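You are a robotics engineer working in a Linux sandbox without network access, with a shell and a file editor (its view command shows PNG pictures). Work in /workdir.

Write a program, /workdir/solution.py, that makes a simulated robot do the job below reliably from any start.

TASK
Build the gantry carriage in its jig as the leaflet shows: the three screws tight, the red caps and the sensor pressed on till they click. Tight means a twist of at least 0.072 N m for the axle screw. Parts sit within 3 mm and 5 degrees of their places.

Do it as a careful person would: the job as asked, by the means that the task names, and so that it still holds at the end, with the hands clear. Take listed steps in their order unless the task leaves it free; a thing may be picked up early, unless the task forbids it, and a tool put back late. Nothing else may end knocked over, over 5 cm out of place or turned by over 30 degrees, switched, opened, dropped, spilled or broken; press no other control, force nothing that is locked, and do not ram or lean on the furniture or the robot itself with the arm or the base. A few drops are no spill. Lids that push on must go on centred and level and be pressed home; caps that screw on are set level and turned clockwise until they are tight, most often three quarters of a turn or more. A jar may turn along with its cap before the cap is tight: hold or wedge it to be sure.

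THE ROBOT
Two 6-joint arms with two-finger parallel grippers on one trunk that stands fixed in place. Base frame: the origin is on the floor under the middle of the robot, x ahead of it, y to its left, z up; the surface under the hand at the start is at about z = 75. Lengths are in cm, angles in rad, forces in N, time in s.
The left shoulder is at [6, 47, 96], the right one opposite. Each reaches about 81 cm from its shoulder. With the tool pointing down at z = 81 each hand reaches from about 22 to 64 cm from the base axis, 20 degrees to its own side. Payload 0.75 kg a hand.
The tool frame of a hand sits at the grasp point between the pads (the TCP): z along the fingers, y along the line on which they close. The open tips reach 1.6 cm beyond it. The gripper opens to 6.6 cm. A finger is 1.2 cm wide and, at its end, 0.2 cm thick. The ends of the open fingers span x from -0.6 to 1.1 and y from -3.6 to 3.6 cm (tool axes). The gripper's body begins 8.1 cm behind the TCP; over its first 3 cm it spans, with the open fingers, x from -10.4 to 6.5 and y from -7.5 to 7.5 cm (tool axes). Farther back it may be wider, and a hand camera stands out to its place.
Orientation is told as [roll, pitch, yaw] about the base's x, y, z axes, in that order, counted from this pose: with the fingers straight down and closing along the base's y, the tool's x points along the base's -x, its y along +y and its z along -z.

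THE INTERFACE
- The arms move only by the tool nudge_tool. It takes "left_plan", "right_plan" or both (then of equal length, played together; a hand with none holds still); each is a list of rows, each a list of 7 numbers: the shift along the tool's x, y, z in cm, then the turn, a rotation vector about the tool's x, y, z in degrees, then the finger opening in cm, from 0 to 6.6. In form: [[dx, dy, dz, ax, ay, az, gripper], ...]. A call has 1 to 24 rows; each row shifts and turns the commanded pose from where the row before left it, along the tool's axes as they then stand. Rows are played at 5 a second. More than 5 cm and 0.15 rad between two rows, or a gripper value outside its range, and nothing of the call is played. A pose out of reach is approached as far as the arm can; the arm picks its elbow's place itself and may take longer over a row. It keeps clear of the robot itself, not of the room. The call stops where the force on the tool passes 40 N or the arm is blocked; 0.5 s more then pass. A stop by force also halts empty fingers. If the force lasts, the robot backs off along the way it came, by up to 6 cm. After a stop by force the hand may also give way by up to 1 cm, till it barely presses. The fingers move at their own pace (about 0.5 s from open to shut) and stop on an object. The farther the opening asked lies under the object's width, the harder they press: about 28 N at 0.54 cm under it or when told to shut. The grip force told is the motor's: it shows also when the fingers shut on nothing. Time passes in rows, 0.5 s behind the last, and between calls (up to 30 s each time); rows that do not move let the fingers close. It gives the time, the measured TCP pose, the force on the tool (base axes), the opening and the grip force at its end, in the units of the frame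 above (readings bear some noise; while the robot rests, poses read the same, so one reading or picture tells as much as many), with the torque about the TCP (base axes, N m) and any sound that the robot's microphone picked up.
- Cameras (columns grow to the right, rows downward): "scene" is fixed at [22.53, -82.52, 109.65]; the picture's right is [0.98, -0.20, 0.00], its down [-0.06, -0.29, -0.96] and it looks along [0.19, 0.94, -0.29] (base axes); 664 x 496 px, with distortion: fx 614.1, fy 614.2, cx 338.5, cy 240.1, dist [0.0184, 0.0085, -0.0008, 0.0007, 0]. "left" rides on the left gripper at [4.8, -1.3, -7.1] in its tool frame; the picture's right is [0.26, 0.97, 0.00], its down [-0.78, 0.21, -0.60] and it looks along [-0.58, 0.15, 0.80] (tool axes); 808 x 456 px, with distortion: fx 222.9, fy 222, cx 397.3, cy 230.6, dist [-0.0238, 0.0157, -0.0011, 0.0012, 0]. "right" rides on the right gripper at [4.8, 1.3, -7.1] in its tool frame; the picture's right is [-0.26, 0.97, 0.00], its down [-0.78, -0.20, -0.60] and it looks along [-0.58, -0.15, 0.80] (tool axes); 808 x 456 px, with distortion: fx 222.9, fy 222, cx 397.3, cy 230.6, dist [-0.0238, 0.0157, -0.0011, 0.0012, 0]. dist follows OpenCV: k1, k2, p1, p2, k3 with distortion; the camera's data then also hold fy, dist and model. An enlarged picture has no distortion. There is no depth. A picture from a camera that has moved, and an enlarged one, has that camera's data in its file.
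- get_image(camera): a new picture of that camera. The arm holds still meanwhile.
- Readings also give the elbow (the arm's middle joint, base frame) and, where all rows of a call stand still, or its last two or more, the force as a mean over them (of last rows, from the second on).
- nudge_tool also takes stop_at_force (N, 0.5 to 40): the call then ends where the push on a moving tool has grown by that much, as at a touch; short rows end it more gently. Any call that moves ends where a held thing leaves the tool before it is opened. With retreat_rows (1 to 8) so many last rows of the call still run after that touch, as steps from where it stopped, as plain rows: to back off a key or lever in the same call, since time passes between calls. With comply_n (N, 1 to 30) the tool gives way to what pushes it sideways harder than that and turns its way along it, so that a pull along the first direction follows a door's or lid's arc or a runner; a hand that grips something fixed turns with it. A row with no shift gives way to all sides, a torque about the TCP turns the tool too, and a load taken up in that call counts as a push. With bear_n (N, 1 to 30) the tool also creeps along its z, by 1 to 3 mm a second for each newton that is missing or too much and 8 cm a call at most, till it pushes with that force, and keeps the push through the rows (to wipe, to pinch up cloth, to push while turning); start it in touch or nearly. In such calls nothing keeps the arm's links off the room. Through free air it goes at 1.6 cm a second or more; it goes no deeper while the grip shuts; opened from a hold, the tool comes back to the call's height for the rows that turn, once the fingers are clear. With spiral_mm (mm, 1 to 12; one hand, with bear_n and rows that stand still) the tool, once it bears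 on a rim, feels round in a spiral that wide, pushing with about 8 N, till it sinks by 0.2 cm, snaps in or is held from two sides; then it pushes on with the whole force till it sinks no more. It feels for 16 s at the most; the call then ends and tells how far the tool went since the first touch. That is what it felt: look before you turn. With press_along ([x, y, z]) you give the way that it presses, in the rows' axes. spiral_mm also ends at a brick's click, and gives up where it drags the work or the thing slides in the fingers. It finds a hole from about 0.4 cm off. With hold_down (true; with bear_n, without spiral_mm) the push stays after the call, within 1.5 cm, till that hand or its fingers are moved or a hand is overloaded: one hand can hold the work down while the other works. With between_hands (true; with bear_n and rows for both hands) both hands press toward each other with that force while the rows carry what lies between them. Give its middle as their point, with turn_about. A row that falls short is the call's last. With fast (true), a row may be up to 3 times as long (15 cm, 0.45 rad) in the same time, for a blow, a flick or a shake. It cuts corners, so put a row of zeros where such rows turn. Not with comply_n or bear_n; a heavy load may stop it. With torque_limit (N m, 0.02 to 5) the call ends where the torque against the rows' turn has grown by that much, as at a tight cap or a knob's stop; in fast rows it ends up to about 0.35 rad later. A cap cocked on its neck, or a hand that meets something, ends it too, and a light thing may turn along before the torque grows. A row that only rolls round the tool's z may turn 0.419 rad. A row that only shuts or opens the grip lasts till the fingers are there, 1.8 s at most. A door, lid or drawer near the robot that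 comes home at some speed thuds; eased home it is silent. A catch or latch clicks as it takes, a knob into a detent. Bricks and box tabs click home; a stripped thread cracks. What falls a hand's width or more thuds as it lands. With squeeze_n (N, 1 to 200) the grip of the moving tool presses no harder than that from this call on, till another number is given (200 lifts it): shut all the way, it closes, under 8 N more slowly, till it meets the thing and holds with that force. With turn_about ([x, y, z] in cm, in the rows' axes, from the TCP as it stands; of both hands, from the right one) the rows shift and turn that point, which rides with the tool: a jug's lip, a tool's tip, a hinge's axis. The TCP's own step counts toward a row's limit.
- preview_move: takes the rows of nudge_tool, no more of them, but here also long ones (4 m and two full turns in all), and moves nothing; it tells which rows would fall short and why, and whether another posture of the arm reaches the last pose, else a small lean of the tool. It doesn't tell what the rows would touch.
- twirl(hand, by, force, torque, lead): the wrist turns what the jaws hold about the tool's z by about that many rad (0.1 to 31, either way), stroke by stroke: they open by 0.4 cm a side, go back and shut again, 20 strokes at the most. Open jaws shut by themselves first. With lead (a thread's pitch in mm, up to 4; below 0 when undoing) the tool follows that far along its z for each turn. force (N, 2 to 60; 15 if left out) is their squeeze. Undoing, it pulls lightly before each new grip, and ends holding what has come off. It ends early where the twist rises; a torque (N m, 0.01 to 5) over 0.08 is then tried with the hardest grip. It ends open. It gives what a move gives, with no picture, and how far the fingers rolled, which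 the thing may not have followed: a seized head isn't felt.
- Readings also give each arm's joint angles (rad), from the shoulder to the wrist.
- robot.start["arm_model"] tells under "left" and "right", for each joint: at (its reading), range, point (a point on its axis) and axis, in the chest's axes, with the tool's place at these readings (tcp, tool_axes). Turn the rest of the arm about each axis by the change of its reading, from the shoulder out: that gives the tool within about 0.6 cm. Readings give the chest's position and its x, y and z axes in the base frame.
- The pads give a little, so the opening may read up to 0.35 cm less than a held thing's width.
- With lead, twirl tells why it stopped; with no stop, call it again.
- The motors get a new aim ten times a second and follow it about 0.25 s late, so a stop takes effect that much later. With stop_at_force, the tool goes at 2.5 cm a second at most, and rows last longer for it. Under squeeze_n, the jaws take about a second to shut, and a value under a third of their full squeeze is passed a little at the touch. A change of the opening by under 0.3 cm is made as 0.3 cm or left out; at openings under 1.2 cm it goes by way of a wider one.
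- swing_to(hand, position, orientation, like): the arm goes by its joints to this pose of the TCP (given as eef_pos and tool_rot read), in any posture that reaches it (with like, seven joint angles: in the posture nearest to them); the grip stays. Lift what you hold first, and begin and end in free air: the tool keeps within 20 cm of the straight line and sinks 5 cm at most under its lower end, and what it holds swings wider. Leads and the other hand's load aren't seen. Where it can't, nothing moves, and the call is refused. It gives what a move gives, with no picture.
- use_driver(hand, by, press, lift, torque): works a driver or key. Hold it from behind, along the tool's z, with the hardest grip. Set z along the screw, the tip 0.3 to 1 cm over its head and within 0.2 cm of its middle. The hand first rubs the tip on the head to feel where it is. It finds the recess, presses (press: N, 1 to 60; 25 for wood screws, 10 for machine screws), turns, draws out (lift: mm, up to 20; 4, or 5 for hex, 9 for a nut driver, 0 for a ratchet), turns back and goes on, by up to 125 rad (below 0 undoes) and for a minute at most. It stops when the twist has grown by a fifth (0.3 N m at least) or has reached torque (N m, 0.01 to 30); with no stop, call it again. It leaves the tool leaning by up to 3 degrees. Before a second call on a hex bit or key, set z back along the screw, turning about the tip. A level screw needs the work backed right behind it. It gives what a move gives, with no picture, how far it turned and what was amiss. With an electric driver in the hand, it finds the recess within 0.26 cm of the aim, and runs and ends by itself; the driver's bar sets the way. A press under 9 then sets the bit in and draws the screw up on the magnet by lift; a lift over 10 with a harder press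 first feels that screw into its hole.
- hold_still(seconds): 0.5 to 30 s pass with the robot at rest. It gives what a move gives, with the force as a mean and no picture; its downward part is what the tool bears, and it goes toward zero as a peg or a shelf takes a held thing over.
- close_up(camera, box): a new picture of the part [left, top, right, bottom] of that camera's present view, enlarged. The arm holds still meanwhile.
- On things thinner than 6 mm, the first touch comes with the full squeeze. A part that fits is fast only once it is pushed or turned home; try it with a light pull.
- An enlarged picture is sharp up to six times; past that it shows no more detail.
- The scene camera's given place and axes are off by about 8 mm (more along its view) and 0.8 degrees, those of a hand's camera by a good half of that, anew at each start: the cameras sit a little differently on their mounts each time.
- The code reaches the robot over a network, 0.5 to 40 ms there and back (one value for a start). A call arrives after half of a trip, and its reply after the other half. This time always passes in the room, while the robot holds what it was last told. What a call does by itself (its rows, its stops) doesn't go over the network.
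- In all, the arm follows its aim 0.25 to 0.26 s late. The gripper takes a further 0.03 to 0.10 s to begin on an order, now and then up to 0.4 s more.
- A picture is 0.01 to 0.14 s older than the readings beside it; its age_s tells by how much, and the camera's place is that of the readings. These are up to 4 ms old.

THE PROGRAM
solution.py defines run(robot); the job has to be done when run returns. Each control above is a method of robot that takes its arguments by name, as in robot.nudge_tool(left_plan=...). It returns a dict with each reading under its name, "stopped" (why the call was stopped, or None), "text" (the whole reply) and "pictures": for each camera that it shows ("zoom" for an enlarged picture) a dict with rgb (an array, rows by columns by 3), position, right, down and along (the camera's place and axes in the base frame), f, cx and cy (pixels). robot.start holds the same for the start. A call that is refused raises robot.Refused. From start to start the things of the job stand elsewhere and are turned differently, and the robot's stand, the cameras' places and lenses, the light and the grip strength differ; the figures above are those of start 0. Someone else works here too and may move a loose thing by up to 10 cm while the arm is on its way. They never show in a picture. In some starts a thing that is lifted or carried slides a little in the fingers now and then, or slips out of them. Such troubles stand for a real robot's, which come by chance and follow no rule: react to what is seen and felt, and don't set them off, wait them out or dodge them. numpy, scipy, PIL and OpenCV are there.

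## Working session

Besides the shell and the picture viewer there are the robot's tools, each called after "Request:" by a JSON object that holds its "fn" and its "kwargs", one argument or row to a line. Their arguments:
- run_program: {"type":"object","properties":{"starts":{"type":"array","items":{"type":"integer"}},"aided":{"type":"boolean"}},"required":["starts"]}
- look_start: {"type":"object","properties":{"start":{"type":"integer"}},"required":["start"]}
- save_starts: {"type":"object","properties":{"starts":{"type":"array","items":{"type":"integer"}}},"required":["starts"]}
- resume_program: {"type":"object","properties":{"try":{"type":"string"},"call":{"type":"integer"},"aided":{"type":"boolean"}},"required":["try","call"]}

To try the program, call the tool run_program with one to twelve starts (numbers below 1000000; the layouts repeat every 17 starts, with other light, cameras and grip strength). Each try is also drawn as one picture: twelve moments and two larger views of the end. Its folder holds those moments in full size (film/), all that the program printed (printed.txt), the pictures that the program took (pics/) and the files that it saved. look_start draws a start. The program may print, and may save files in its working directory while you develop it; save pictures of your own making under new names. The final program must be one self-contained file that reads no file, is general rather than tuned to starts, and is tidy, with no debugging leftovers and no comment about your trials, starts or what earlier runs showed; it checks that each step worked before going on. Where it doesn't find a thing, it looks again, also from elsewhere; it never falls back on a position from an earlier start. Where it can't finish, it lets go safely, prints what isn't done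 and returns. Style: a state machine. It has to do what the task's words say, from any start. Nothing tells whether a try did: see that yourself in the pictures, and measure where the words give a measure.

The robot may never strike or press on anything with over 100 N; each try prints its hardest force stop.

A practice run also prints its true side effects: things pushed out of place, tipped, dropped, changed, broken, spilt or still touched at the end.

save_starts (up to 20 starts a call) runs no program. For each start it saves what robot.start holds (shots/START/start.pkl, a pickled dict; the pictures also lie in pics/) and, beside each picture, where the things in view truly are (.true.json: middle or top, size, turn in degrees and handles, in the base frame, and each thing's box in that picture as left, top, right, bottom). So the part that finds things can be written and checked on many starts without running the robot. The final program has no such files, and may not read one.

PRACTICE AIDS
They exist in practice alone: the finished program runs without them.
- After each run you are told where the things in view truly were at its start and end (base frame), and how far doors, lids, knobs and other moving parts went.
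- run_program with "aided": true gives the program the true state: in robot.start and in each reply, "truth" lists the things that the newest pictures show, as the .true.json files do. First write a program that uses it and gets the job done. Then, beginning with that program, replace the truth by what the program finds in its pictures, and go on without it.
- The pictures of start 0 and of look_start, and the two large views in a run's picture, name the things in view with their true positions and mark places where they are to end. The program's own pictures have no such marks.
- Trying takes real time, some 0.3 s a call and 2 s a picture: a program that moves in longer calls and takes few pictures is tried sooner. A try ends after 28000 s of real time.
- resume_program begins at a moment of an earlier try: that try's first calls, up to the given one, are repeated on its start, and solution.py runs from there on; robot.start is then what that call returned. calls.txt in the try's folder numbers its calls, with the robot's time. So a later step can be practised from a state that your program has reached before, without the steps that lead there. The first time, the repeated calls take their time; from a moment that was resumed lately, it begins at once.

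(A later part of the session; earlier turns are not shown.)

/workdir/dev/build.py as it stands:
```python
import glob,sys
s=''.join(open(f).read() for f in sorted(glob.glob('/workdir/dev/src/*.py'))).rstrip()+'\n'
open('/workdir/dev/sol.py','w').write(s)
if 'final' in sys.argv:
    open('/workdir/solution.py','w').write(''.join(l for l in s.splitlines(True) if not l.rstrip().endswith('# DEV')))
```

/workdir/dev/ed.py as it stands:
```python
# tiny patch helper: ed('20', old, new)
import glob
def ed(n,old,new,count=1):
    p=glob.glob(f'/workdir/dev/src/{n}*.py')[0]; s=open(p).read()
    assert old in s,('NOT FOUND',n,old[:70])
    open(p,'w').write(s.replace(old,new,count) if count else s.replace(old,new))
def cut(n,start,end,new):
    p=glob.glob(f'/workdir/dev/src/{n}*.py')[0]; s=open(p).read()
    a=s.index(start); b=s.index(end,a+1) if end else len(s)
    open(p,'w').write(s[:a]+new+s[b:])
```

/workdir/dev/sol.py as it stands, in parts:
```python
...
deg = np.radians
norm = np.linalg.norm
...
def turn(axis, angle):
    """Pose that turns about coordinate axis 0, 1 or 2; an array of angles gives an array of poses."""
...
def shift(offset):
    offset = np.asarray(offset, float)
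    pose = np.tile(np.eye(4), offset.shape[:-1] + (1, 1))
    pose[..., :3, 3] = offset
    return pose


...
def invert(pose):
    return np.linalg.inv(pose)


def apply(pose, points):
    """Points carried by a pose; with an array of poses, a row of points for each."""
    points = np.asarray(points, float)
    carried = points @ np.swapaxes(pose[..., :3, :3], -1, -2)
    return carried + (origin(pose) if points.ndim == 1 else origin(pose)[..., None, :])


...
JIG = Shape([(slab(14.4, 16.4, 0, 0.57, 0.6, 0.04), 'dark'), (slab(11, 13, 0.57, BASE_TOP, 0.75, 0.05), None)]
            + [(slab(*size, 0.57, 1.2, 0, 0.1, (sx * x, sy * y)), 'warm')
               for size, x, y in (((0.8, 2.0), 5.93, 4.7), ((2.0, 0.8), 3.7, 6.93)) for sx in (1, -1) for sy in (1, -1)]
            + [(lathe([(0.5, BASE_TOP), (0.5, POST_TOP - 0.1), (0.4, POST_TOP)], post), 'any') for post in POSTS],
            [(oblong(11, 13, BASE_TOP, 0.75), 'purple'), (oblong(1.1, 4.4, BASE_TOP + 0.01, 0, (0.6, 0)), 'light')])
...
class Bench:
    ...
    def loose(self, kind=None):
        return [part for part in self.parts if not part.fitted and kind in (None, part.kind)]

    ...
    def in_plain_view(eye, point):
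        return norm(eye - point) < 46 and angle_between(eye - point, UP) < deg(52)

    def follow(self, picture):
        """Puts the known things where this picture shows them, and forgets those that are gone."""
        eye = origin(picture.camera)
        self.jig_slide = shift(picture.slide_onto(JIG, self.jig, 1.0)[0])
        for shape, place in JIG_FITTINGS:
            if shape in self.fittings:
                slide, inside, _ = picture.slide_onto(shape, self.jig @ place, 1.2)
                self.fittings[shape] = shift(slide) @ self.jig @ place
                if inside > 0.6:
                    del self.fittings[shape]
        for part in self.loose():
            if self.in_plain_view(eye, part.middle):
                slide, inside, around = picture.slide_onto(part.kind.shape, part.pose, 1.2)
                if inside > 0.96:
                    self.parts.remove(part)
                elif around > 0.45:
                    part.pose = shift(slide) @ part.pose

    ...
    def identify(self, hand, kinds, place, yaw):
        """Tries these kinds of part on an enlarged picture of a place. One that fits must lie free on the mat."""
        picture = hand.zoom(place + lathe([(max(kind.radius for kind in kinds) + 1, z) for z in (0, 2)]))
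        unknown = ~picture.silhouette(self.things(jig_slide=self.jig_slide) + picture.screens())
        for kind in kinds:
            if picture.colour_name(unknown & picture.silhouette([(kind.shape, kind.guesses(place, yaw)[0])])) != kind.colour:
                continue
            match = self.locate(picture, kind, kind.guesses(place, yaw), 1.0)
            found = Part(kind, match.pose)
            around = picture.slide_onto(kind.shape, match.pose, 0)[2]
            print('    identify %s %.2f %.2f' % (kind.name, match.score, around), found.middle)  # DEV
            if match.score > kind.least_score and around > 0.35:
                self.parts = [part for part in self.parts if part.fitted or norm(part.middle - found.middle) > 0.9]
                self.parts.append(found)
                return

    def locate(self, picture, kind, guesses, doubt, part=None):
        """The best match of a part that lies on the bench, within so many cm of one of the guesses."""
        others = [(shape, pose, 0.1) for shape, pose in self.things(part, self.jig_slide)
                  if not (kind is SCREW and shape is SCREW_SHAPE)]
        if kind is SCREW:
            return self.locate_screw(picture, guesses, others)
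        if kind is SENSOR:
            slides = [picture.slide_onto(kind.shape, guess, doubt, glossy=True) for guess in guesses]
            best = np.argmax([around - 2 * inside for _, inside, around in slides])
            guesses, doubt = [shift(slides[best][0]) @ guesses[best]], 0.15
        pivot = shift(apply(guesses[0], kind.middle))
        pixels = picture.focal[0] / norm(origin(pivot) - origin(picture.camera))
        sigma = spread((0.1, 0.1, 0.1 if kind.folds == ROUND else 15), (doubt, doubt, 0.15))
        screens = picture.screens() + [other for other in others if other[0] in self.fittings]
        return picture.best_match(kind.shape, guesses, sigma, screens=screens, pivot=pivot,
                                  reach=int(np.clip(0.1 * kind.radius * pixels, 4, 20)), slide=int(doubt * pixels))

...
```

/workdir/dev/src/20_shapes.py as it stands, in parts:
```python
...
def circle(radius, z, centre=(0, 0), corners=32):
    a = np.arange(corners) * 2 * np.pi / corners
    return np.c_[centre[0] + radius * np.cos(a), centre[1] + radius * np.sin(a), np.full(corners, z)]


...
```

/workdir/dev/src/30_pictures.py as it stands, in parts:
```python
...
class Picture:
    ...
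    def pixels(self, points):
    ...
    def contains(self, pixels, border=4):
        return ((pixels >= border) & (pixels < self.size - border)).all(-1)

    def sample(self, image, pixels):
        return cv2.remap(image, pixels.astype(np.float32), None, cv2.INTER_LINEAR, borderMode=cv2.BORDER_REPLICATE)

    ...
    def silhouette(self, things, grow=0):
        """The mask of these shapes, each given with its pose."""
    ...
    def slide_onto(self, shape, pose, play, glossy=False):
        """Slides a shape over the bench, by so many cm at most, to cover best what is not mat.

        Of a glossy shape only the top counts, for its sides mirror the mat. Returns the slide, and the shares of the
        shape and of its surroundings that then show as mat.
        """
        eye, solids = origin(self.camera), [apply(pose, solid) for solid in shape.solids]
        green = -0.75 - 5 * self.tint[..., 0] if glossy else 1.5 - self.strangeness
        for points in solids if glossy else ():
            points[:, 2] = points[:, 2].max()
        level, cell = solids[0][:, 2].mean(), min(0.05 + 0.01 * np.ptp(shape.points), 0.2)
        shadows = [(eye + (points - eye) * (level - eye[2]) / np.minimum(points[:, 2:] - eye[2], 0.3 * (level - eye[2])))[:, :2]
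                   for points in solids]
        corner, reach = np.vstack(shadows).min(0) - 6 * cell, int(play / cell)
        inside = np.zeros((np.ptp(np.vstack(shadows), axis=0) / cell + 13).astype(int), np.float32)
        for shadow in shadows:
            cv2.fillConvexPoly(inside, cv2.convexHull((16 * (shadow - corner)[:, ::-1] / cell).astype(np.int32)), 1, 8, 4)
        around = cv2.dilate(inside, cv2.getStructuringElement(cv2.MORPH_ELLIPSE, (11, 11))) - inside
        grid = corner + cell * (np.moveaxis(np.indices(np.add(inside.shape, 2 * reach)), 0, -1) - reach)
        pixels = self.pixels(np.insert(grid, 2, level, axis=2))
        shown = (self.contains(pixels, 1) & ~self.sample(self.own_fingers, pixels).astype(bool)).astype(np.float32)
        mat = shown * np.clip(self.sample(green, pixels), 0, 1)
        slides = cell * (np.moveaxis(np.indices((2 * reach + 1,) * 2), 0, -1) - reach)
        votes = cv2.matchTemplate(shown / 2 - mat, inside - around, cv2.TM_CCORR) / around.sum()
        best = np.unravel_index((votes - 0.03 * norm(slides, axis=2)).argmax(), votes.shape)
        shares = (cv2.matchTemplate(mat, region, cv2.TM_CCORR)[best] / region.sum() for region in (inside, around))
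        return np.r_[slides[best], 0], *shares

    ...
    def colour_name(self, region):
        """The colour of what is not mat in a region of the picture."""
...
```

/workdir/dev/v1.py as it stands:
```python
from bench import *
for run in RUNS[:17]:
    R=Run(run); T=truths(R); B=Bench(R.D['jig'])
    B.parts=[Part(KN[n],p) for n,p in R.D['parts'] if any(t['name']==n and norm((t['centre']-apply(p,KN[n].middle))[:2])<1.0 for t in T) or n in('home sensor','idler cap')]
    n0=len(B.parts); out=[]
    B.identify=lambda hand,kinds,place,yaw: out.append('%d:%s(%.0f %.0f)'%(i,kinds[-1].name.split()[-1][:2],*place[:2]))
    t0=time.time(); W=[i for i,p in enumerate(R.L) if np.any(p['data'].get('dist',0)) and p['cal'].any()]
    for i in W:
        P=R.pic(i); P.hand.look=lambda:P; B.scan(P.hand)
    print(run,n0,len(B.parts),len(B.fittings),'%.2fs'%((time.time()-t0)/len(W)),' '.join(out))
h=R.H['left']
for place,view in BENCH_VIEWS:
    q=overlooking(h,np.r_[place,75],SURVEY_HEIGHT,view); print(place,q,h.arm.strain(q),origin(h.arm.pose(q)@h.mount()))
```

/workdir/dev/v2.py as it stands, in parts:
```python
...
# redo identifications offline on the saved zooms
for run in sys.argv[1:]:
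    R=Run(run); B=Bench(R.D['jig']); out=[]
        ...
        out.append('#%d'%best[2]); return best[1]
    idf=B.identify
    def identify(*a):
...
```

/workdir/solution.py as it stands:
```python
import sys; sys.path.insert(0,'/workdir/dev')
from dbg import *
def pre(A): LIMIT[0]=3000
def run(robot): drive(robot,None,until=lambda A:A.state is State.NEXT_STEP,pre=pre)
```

```bash
cd /workdir/dev; cat > p6.py <<'EOF'
from ed import *
ed('60','''            guesses, doubt = [shift(slides[best][0]) @ guesses[best]], 0.15
''','''            pivot = shift(apply(guesses[best], kind.middle))
            guesses = shift(slides[best][0]) @ pivot @ turn(2, deg([0, -7, 7])) @ invert(pivot) @ guesses[best]
            doubt = 0.15
''')
ed('60','''            if picture.colour_name(unknown & picture.silhouette([(kind.shape, kind.guesses(place, yaw)[0])])) != kind.colour:
                continue
            match = self.locate(picture, kind, kind.guesses(place, yaw), 1.0)
''','''            guesses = kind.guesses(place, yaw)
            if picture.colour_name(unknown & picture.silhouette([(kind.shape, guess) for guess in guesses])) != kind.colour:
                continue
            match = self.locate(picture, kind, guesses, 1.0)
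''')
EOF
python3 p6.py; python3 build.py; python3 v2.py 049_start{105,112,11,115,116,117,111} | cut -c1-200
```

```text
049_start105 [4, 2, 2, 1, 3, 2, 2, 1] ['MISS guide wheel [61.3 -7.4]']
    ['home sensor 0.98 0.98 [ 32.69 -16.39 75.48]', 'nozoom [ 36. -22.]', 'nozoom [ 52. -27.]', 'nozoom [ 52. -23.]', 'nozoom [ 37. -21.]']
049_start112 [4, 2, 3, 1, 3, 2, 2, 1] ['MISS axle screw [32.1 -9.8]', 'FALSE axle screw [ 31.  -10.2] near axle screw 1.2']
    ['home sensor 0.86 0.91 [ 31.31 -23.44 75.79]', 'nozoom [ 54. -18.]', 'nozoom [ 53. -18.]', 'nozoom [ 54. -18.]', 'nozoom [ 38. -31.]']
049_start11 [4, 2, 3, 1, 3, 2, 2, 1] []
    ['home sensor 0.85 1.00 [54.47 8.99 75.83]', 'nozoom [ 60. -27.]', 'nozoom [ 60. -25.]', 'nozoom [ 60. -23.]']
049_start115 [4, 2, 3, 1, 3, 2, 3, 1] []
    ['home sensor 0.82 0.96 [ 41.91 -18.82 75.81]', 'home sensor 0.00 0.39 [ 46.4 -15.84 75.83]']
049_start116 [4, 2, 3, 1, 3, 2, 2, 1] []
    ['home sensor 0.89 0.49 [ 46.17 -18.32 75.43]']
049_start117 [4, 2, 3, 1, 2, 2, 2, 1] ['MISS axle screw [ 39.1 -35.6]']
    ['home sensor 0.97 0.80 [ 46.32 -18.11 75.63]']
049_start111 [4, 2, 3, 1, 3, 2, 2, 1] []
    ['nozoom [ 47. -38.]', 'home sensor 0.86 0.97 [ 25.12 -16.19 75.83]']
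(64, -2) [ 0.71  0.54  1.05 -0.01  0.99 -1.56] 0.16581505590224507 [ 51.89  14.04 106.36]
(40, 24) [ 0.62  0.22  1.45 -0.    1.47 -1.55] 0.11966869287667897 [ 42.23  27.29 108.1 ]
(26, 30) [ 0.74 -0.26  2.02 -0.    1.38 -1.53] 0.11770152969605432 [ 28.57  33.03 108.1 ]
```

```bash
cd /workdir/dev; sed -e 's/^    idf=B.identify/    fol=B.follow\n    def follow(P):\n        for p in B.loose():\n            if p.kind.name==WHAT and B.in_plain_view(origin(P.camera),p.middle): s,a,b=P.slide_onto(p.kind.shape,p.pose,1.2); print(i,p.middle,s[:2],"%.2f %.2f"%(a,b))\n        fol(P)\n    B.follow=follow; idf=B.identify/' -e 's/^for run in sys.argv\[1:\]/WHAT=sys.argv[1]\nfor run in sys.argv[2:]/' -e '/^h=R.H/,$d' v2.py > v4.py; python3 v4.py "idler cap" 049_start112 049_start115 | cut -c1-150;  python3 v4.py "axle screw" 049_start117 | cut -c1-150
```

```text
37 [ 36.98 -30.68  75.6 ] [0. 0.] 0.00 0.00
37 [ 52.55 -17.72  75.52] [0.07 0.27] 0.01 0.64
40 [ 36.98 -30.68  75.6 ] [ 0.27 -0.27] 0.01 0.57
40 [ 52.61 -17.44  75.52] [ 0.27 -0.54] 0.03 0.49
45 [ 37.25 -30.95  75.6 ] [-0.07  0.07] 0.02 0.51
45 [ 52.44 -17.92  75.49] [-0.41 -0.14] 0.03 0.50
46 [ 37.19 -30.88  75.6 ] [0. 0.] 0.00 0.00
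46 [ 52.03 -18.06  75.49] [0.2  0.14] 0.03 0.54
47 [ 37.19 -30.88  75.6 ] [0. 0.] 0.00 0.00
47 [ 52.24 -17.92  75.49] [0.14 0.07] 0.00 0.58
48 [ 37.19 -30.88  75.6 ] [-0.27  0.  ] 0.00 0.59
48 [ 52.37 -17.86  75.49] [-0.14 -0.07] 0.02 0.53
52 [ 36.91 -30.88  75.6 ] [0. 0.] 0.00 0.00
52 [ 52.24 -17.92  75.49] [0.  0.2] 0.02 0.55
53 [ 36.91 -30.88  75.6 ] [-0.2   0.48] 0.04 0.56
53 [ 52.24 -17.72  75.49] [-0.14  0.2 ] 0.04 0.48
56 [ 36.71 -30.41  75.6 ] [ 0.14 -0.34] 0.02 0.59
56 [ 52.1  -17.52  75.49] [ 0.2  -0.54] 0.03 0.53
58 [ 36.85 -30.75  75.6 ] [ 0.   -0.27] 0.01 0.54
58 [ 52.31 -18.06  75.49] [ 0.07 -0.14] 0.01 0.57
049_start112 [4, 2, 3, 1, 3, 2, 2, 1] ['MISS axle screw [32.1 -9.8]', 'FALSE axle screw [ 31.  -10.2] near axle screw 1.2']
    ['home sensor 0.86 0.91 [ 31.31 -23.44 75.79]', 'nozoom [ 54. -18.]', 'nozoom [ 53. -18.]', 'nozoom [ 54. -18.]', 'nozoom [ 38. -31.]']
24 [30.92 -5.82 75.52] [-0.14  0.  ] 0.00 0.64
27 [30.79 -5.82 75.52] [0. 0.] 0.00 0.00
38 [ 40.42 -37.48  75.52] [0. 0.] 0.00 0.00
40 [30.79 -5.82 75.52] [-0.2 -0.2] 0.05 0.37
40 [ 40.42 -37.48  75.52] [0.27 0.82] 0.03 0.28
41 [30.79 -5.82 75.52] [0.   0.07] 0.00 0.54
41 [ 40.42 -37.48  75.52] [0.61 0.75] -0.00 0.26
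43 [30.79 -5.75 75.52] [0. 0.] 0.00 0.00
43 [ 40.42 -37.48  75.52] [0. 0.] 0.00 0.00
44 [30.79 -5.75 75.52] [0. 0.] 0.00 0.00
44 [ 40.42 -37.48  75.52] [0. 0.] 0.00 0.00
45 [30.79 -5.75 75.52] [0. 0.] 0.00 0.00
45 [ 40.42 -37.48  75.52] [ 0.07 -0.07] 0.00 0.61
47 [ 40.48 -37.55  75.52] [0. 0.] 0.00 0.00
53 [ 40.48 -37.55  75.52] [ 0.2  -0.27] 0.00 0.77
56 [30.79 -5.75 75.52] [0. 0.] 0.00 0.00
56 [ 40.69 -37.82  75.52] [0. 0.] 0.00 0.00
56 [ 50.53 -18.38  75.6 ] [-1.16 -0.82] 0.46 0.59
58 [30.79 -5.75 75.52] [ 0.07 -0.14] 0.05 0.49
58 [ 40.69 -37.82  75.52] [0. 0.] 0.00 0.00
58 [ 49.37 -19.19  75.6 ] [-0.61  0.  ] 0.03 0.38
049_start115 [4, 2, 3, 1, 3, 2, 3, 1] []
    ['home sensor 0.82 0.96 [ 41.91 -18.82 75.81]', 'home sensor 0.00 0.39 [ 46.4 -15.84 75.83]']
38 [ 38.86 -40.43  75.8 ] [0. 0.] 0.00 0.00
38 [ 38.83 -35.15  75.49] [0. 0.] 0.00 0.00
39 [ 38.86 -40.43  75.8 ] [0. 0.] 0.00 0.00
39 [ 38.83 -35.15  75.49] [ 0.   -0.14] 0.19 0.63
42 [ 38.86 -40.43  75.8 ] [0. 0.] 0.00 0.00
42 [ 38.83 -35.29  75.49] [0.49 0.92] 0.29 0.42
42 [ 22.63 -18.55  75.49] [1.06 0.78] 0.36 0.47
43 [ 38.86 -40.43  75.8 ] [0. 0.] 0.00 0.00
43 [ 38.83 -35.29  75.49] [0. 0.] 0.00 0.00
43 [ 23.69 -17.78  75.49] [0. 0.] 0.00 0.00
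45 [ 38.86 -40.43  75.8 ] [0. 0.] 0.00 0.00
45 [ 38.83 -35.29  75.49] [0. 0.] 0.00 0.00
45 [ 23.69 -17.78  75.49] [0. 0.] 0.00 0.00
46 [ 38.86 -40.43  75.8 ] [0.07 0.07] 0.22 0.97
46 [ 38.83 -35.29  75.49] [0.   0.14] 0.15 0.95
46 [ 23.69 -17.78  75.49] [0. 0.] 0.00 0.00
48 [ 38.93 -40.36  75.8 ] [0. 0.] 0.00 0.00
48 [ 38.83 -35.15  75.49] [0. 0.] 0.00 0.00
52 [ 38.93 -40.36  75.8 ] [ 0.14 -0.21] 0.52 0.94
52 [ 38.83 -35.15  75.49] [ 0.   -0.07] 0.52 0.99
53 [ 39.07 -40.57  75.8 ] [0. 0.] 0.00 0.00
53 [ 38.83 -35.22  75.49] [-1.2  1.2] 1.00 0.97
53 [ 23.69 -17.78  75.49] [-1.13 -0.78] 0.52 0.99
55 [ 39.07 -40.57  75.8 ] [0. 0.] 0.00 0.00
55 [ 22.56 -18.55  75.49] [0. 0.] -0.00 -0.00
049_start117 [4, 2, 3, 1, 2, 2, 2, 1] ['MISS axle screw [ 39.1 -35.6]']
    ['home sensor 0.97 0.80 [ 46.32 -18.11 75.63]']
```

```bash
cd /workdir/dev; cat > p7.py <<'EOF'
from ed import *
ed('30','''votes = cv2.matchTemplate(shown / 2 - mat, inside - around, cv2.TM_CCORR) / around.sum()''','''votes = cv2.matchTemplate(shown / 2 - mat, inside / inside.sum() - around / around.sum(), cv2.TM_CCORR)''')
ed('30','0.03 * norm(slides, axis=2)','0.02 * norm(slides, axis=2)')
cut('60','        for part in self.loose():\n            if self.in_plain','                if inside > 0.96','''        covered = picture.own_fingers | picture.silhouette([(JIG, self.jig_slide @ self.jig), *self.fittings.items()])
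        for part in self.loose():
            rim = picture.pixels(part.middle + circle(0.7 * part.kind.radius + 0.3, 0, corners=12))
            if (self.in_plain_view(eye, part.middle) and picture.contains(rim).all()
                    and not picture.sample(covered, rim[None]).any()):
                slide, inside, around = picture.slide_onto(part.kind.shape, part.pose, 1.2)
''')
EOF
python3 p7.py; python3 build.py;  python3 v2.py 049_start{105,112,11,115,116,117,111} | cut -c1-200 | head -14; python3 v1.py | cut -c1-170 | head -16
```

```text
049_start105 [4, 2, 2, 1, 3, 2, 2, 1] ['MISS guide wheel [61.3 -7.4]']
    ['nozoom [ 51. -11.]', 'home sensor 0.98 0.98 [ 32.69 -16.39 75.48]', 'nozoom [ 36. -22.]', 'nozoom [ 52. -27.]', 'nozoom [ 52. -23.]']
049_start112 [4, 2, 3, 1, 3, 2, 2, 1] []
    ['nozoom [43. 16.]', 'home sensor 0.86 0.91 [ 31.31 -23.44 75.79]', 'nozoom [ 47. -26.]', 'nozoom [ 54. -18.]', 'nozoom [ 40. -37.]', 'nozoom [ 37. -30.]', 'nozoom [ 53. -18.]', 'nozoom [ 54. -18.
049_start11 [4, 2, 3, 1, 3, 2, 2, 1] []
    ['home sensor 0.85 1.00 [54.47 8.99 75.83]', 'nozoom [ 60. -27.]', 'nozoom [ 60. -25.]', 'nozoom [ 60. -23.]']
049_start115 [4, 2, 3, 1, 3, 2, 3, 1] []
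    ['home sensor 0.82 0.96 [ 41.91 -18.82 75.81]', 'home sensor 0.00 0.42 [ 45.64 -15.4  75.83]']
049_start116 [4, 2, 3, 1, 3, 2, 2, 1] []
    ['home sensor 0.89 0.49 [ 46.17 -18.32 75.43]', 'nozoom [ 23. -23.]']
049_start117 [4, 2, 3, 1, 3, 2, 2, 1] []
    ['home sensor 0.97 0.80 [ 46.32 -18.11 75.63]', 'nozoom [ 36. -29.]']
049_start111 [4, 2, 3, 1, 3, 2, 2, 1] []
    ['home sensor 0.86 0.97 [ 25.12 -16.19 75.83]']
044_start0 18 18 2 0.08s 31:ca(35 -36) 36:id(59 -11) 42:ca(41 -14) 42:ca(41 -13) 43:ca(52 -13) 43:ca(59 -29) 43:ca(59 -27)
044_start1 17 17 2 0.08s 35:id(59 -21) 35:ca(60 -17) 40:ca(23 -5) 44:ca(59 -23) 45:id(51 -18)
044_start2 18 18 2 0.08s 19:ca(41 33) 31:ca(60 -4) 38:id(59 -11) 42:se(60 -3) 44:ca(51 -12) 44:ca(60 -2)
044_start3 16 16 2 0.08s 22:ca(51 -10) 27:ca(51 -10) 31:se(51 -18) 39:ca(36 -22) 39:ca(51 -10) 43:ca(51 -10) 43:ca(61 -5)
044_start4 18 18 2 0.09s 19:ca(48 35) 36:ca(50 -19) 36:ca(50 -15) 39:ca(65 -18) 39:ca(65 -17) 39:ca(65 -21) 39:ca(65 -19) 39:ca(65 -23) 39:ca(65 -22) 40:ca(37 -20) 41:ca(
044_start5 7 7 2 0.08s 10:ca(31 14) 10:se(32 23) 10:se(38 24) 10:se(44 49) 17:se(53 10) 17:se(53 22) 17:sp(54 29) 17:se(53 42) 17:sp(60 11) 17:se(60 47) 24:sp(54 29) 24:s
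044_start6 19 19 2 0.09s 14:ca(60 11) 44:sp(54 -18) 44:ca(57 -14) 51:ca(58 -7) 52:ca(57 -8) 52:ca(66 -34)
044_start7 18 18 2 0.08s 33:ca(35 -23) 36:id(60 -11) 37:ca(35 -23) 43:ca(52 -13)
044_start8 8 8 2 0.08s 10:pl(39 23) 10:se(44 34) 14:se(54 18) 16:se(44 34) 16:pl(39 23) 16:se(54 18) 17:se(44 34) 17:sp(36 6) 17:se(45 9) 17:se(53 18) 21:sp(36 6) 21:se(4
045_start9 18 18 2 0.08s 13:ca(52 21) 16:ca(22 -2) 35:ca(44 -36) 39:ca(48 -25) 42:ca(41 -23)
045_start10 17 17 2 0.08s 20:ca(43 16) 26:se(46 -39) 32:id(59 -32)
045_start12 18 18 2 0.09s 35:ca(58 -21) 35:sp(60 -18) 35:ca(58 -32) 35:ca(58 -34) 35:ca(59 -37)
045_start13 17 17 2 0.09s 10:se(40 35) 22:ca(32 -7) 39:se(40 35) 40:ca(52 -25) 48:ca(46 -20) 50:ca(46 -19) 50:ca(45 -21) 50:ca(45 -25) 50:ca(45 -26) 50:ca(45 -27) 50:ca(4
045_start14 16 16 2 0.08s 31:se(46 -19) 35:se(46 -19) 37:se(46 -19) 38:se(46 -19)
045_start15 17 17 2 0.08s 34:se(47 -18) 37:se(47 -19) 39:se(47 -19) 39:ca(60 -36)
045_start16 18 18 2 0.08s 
```

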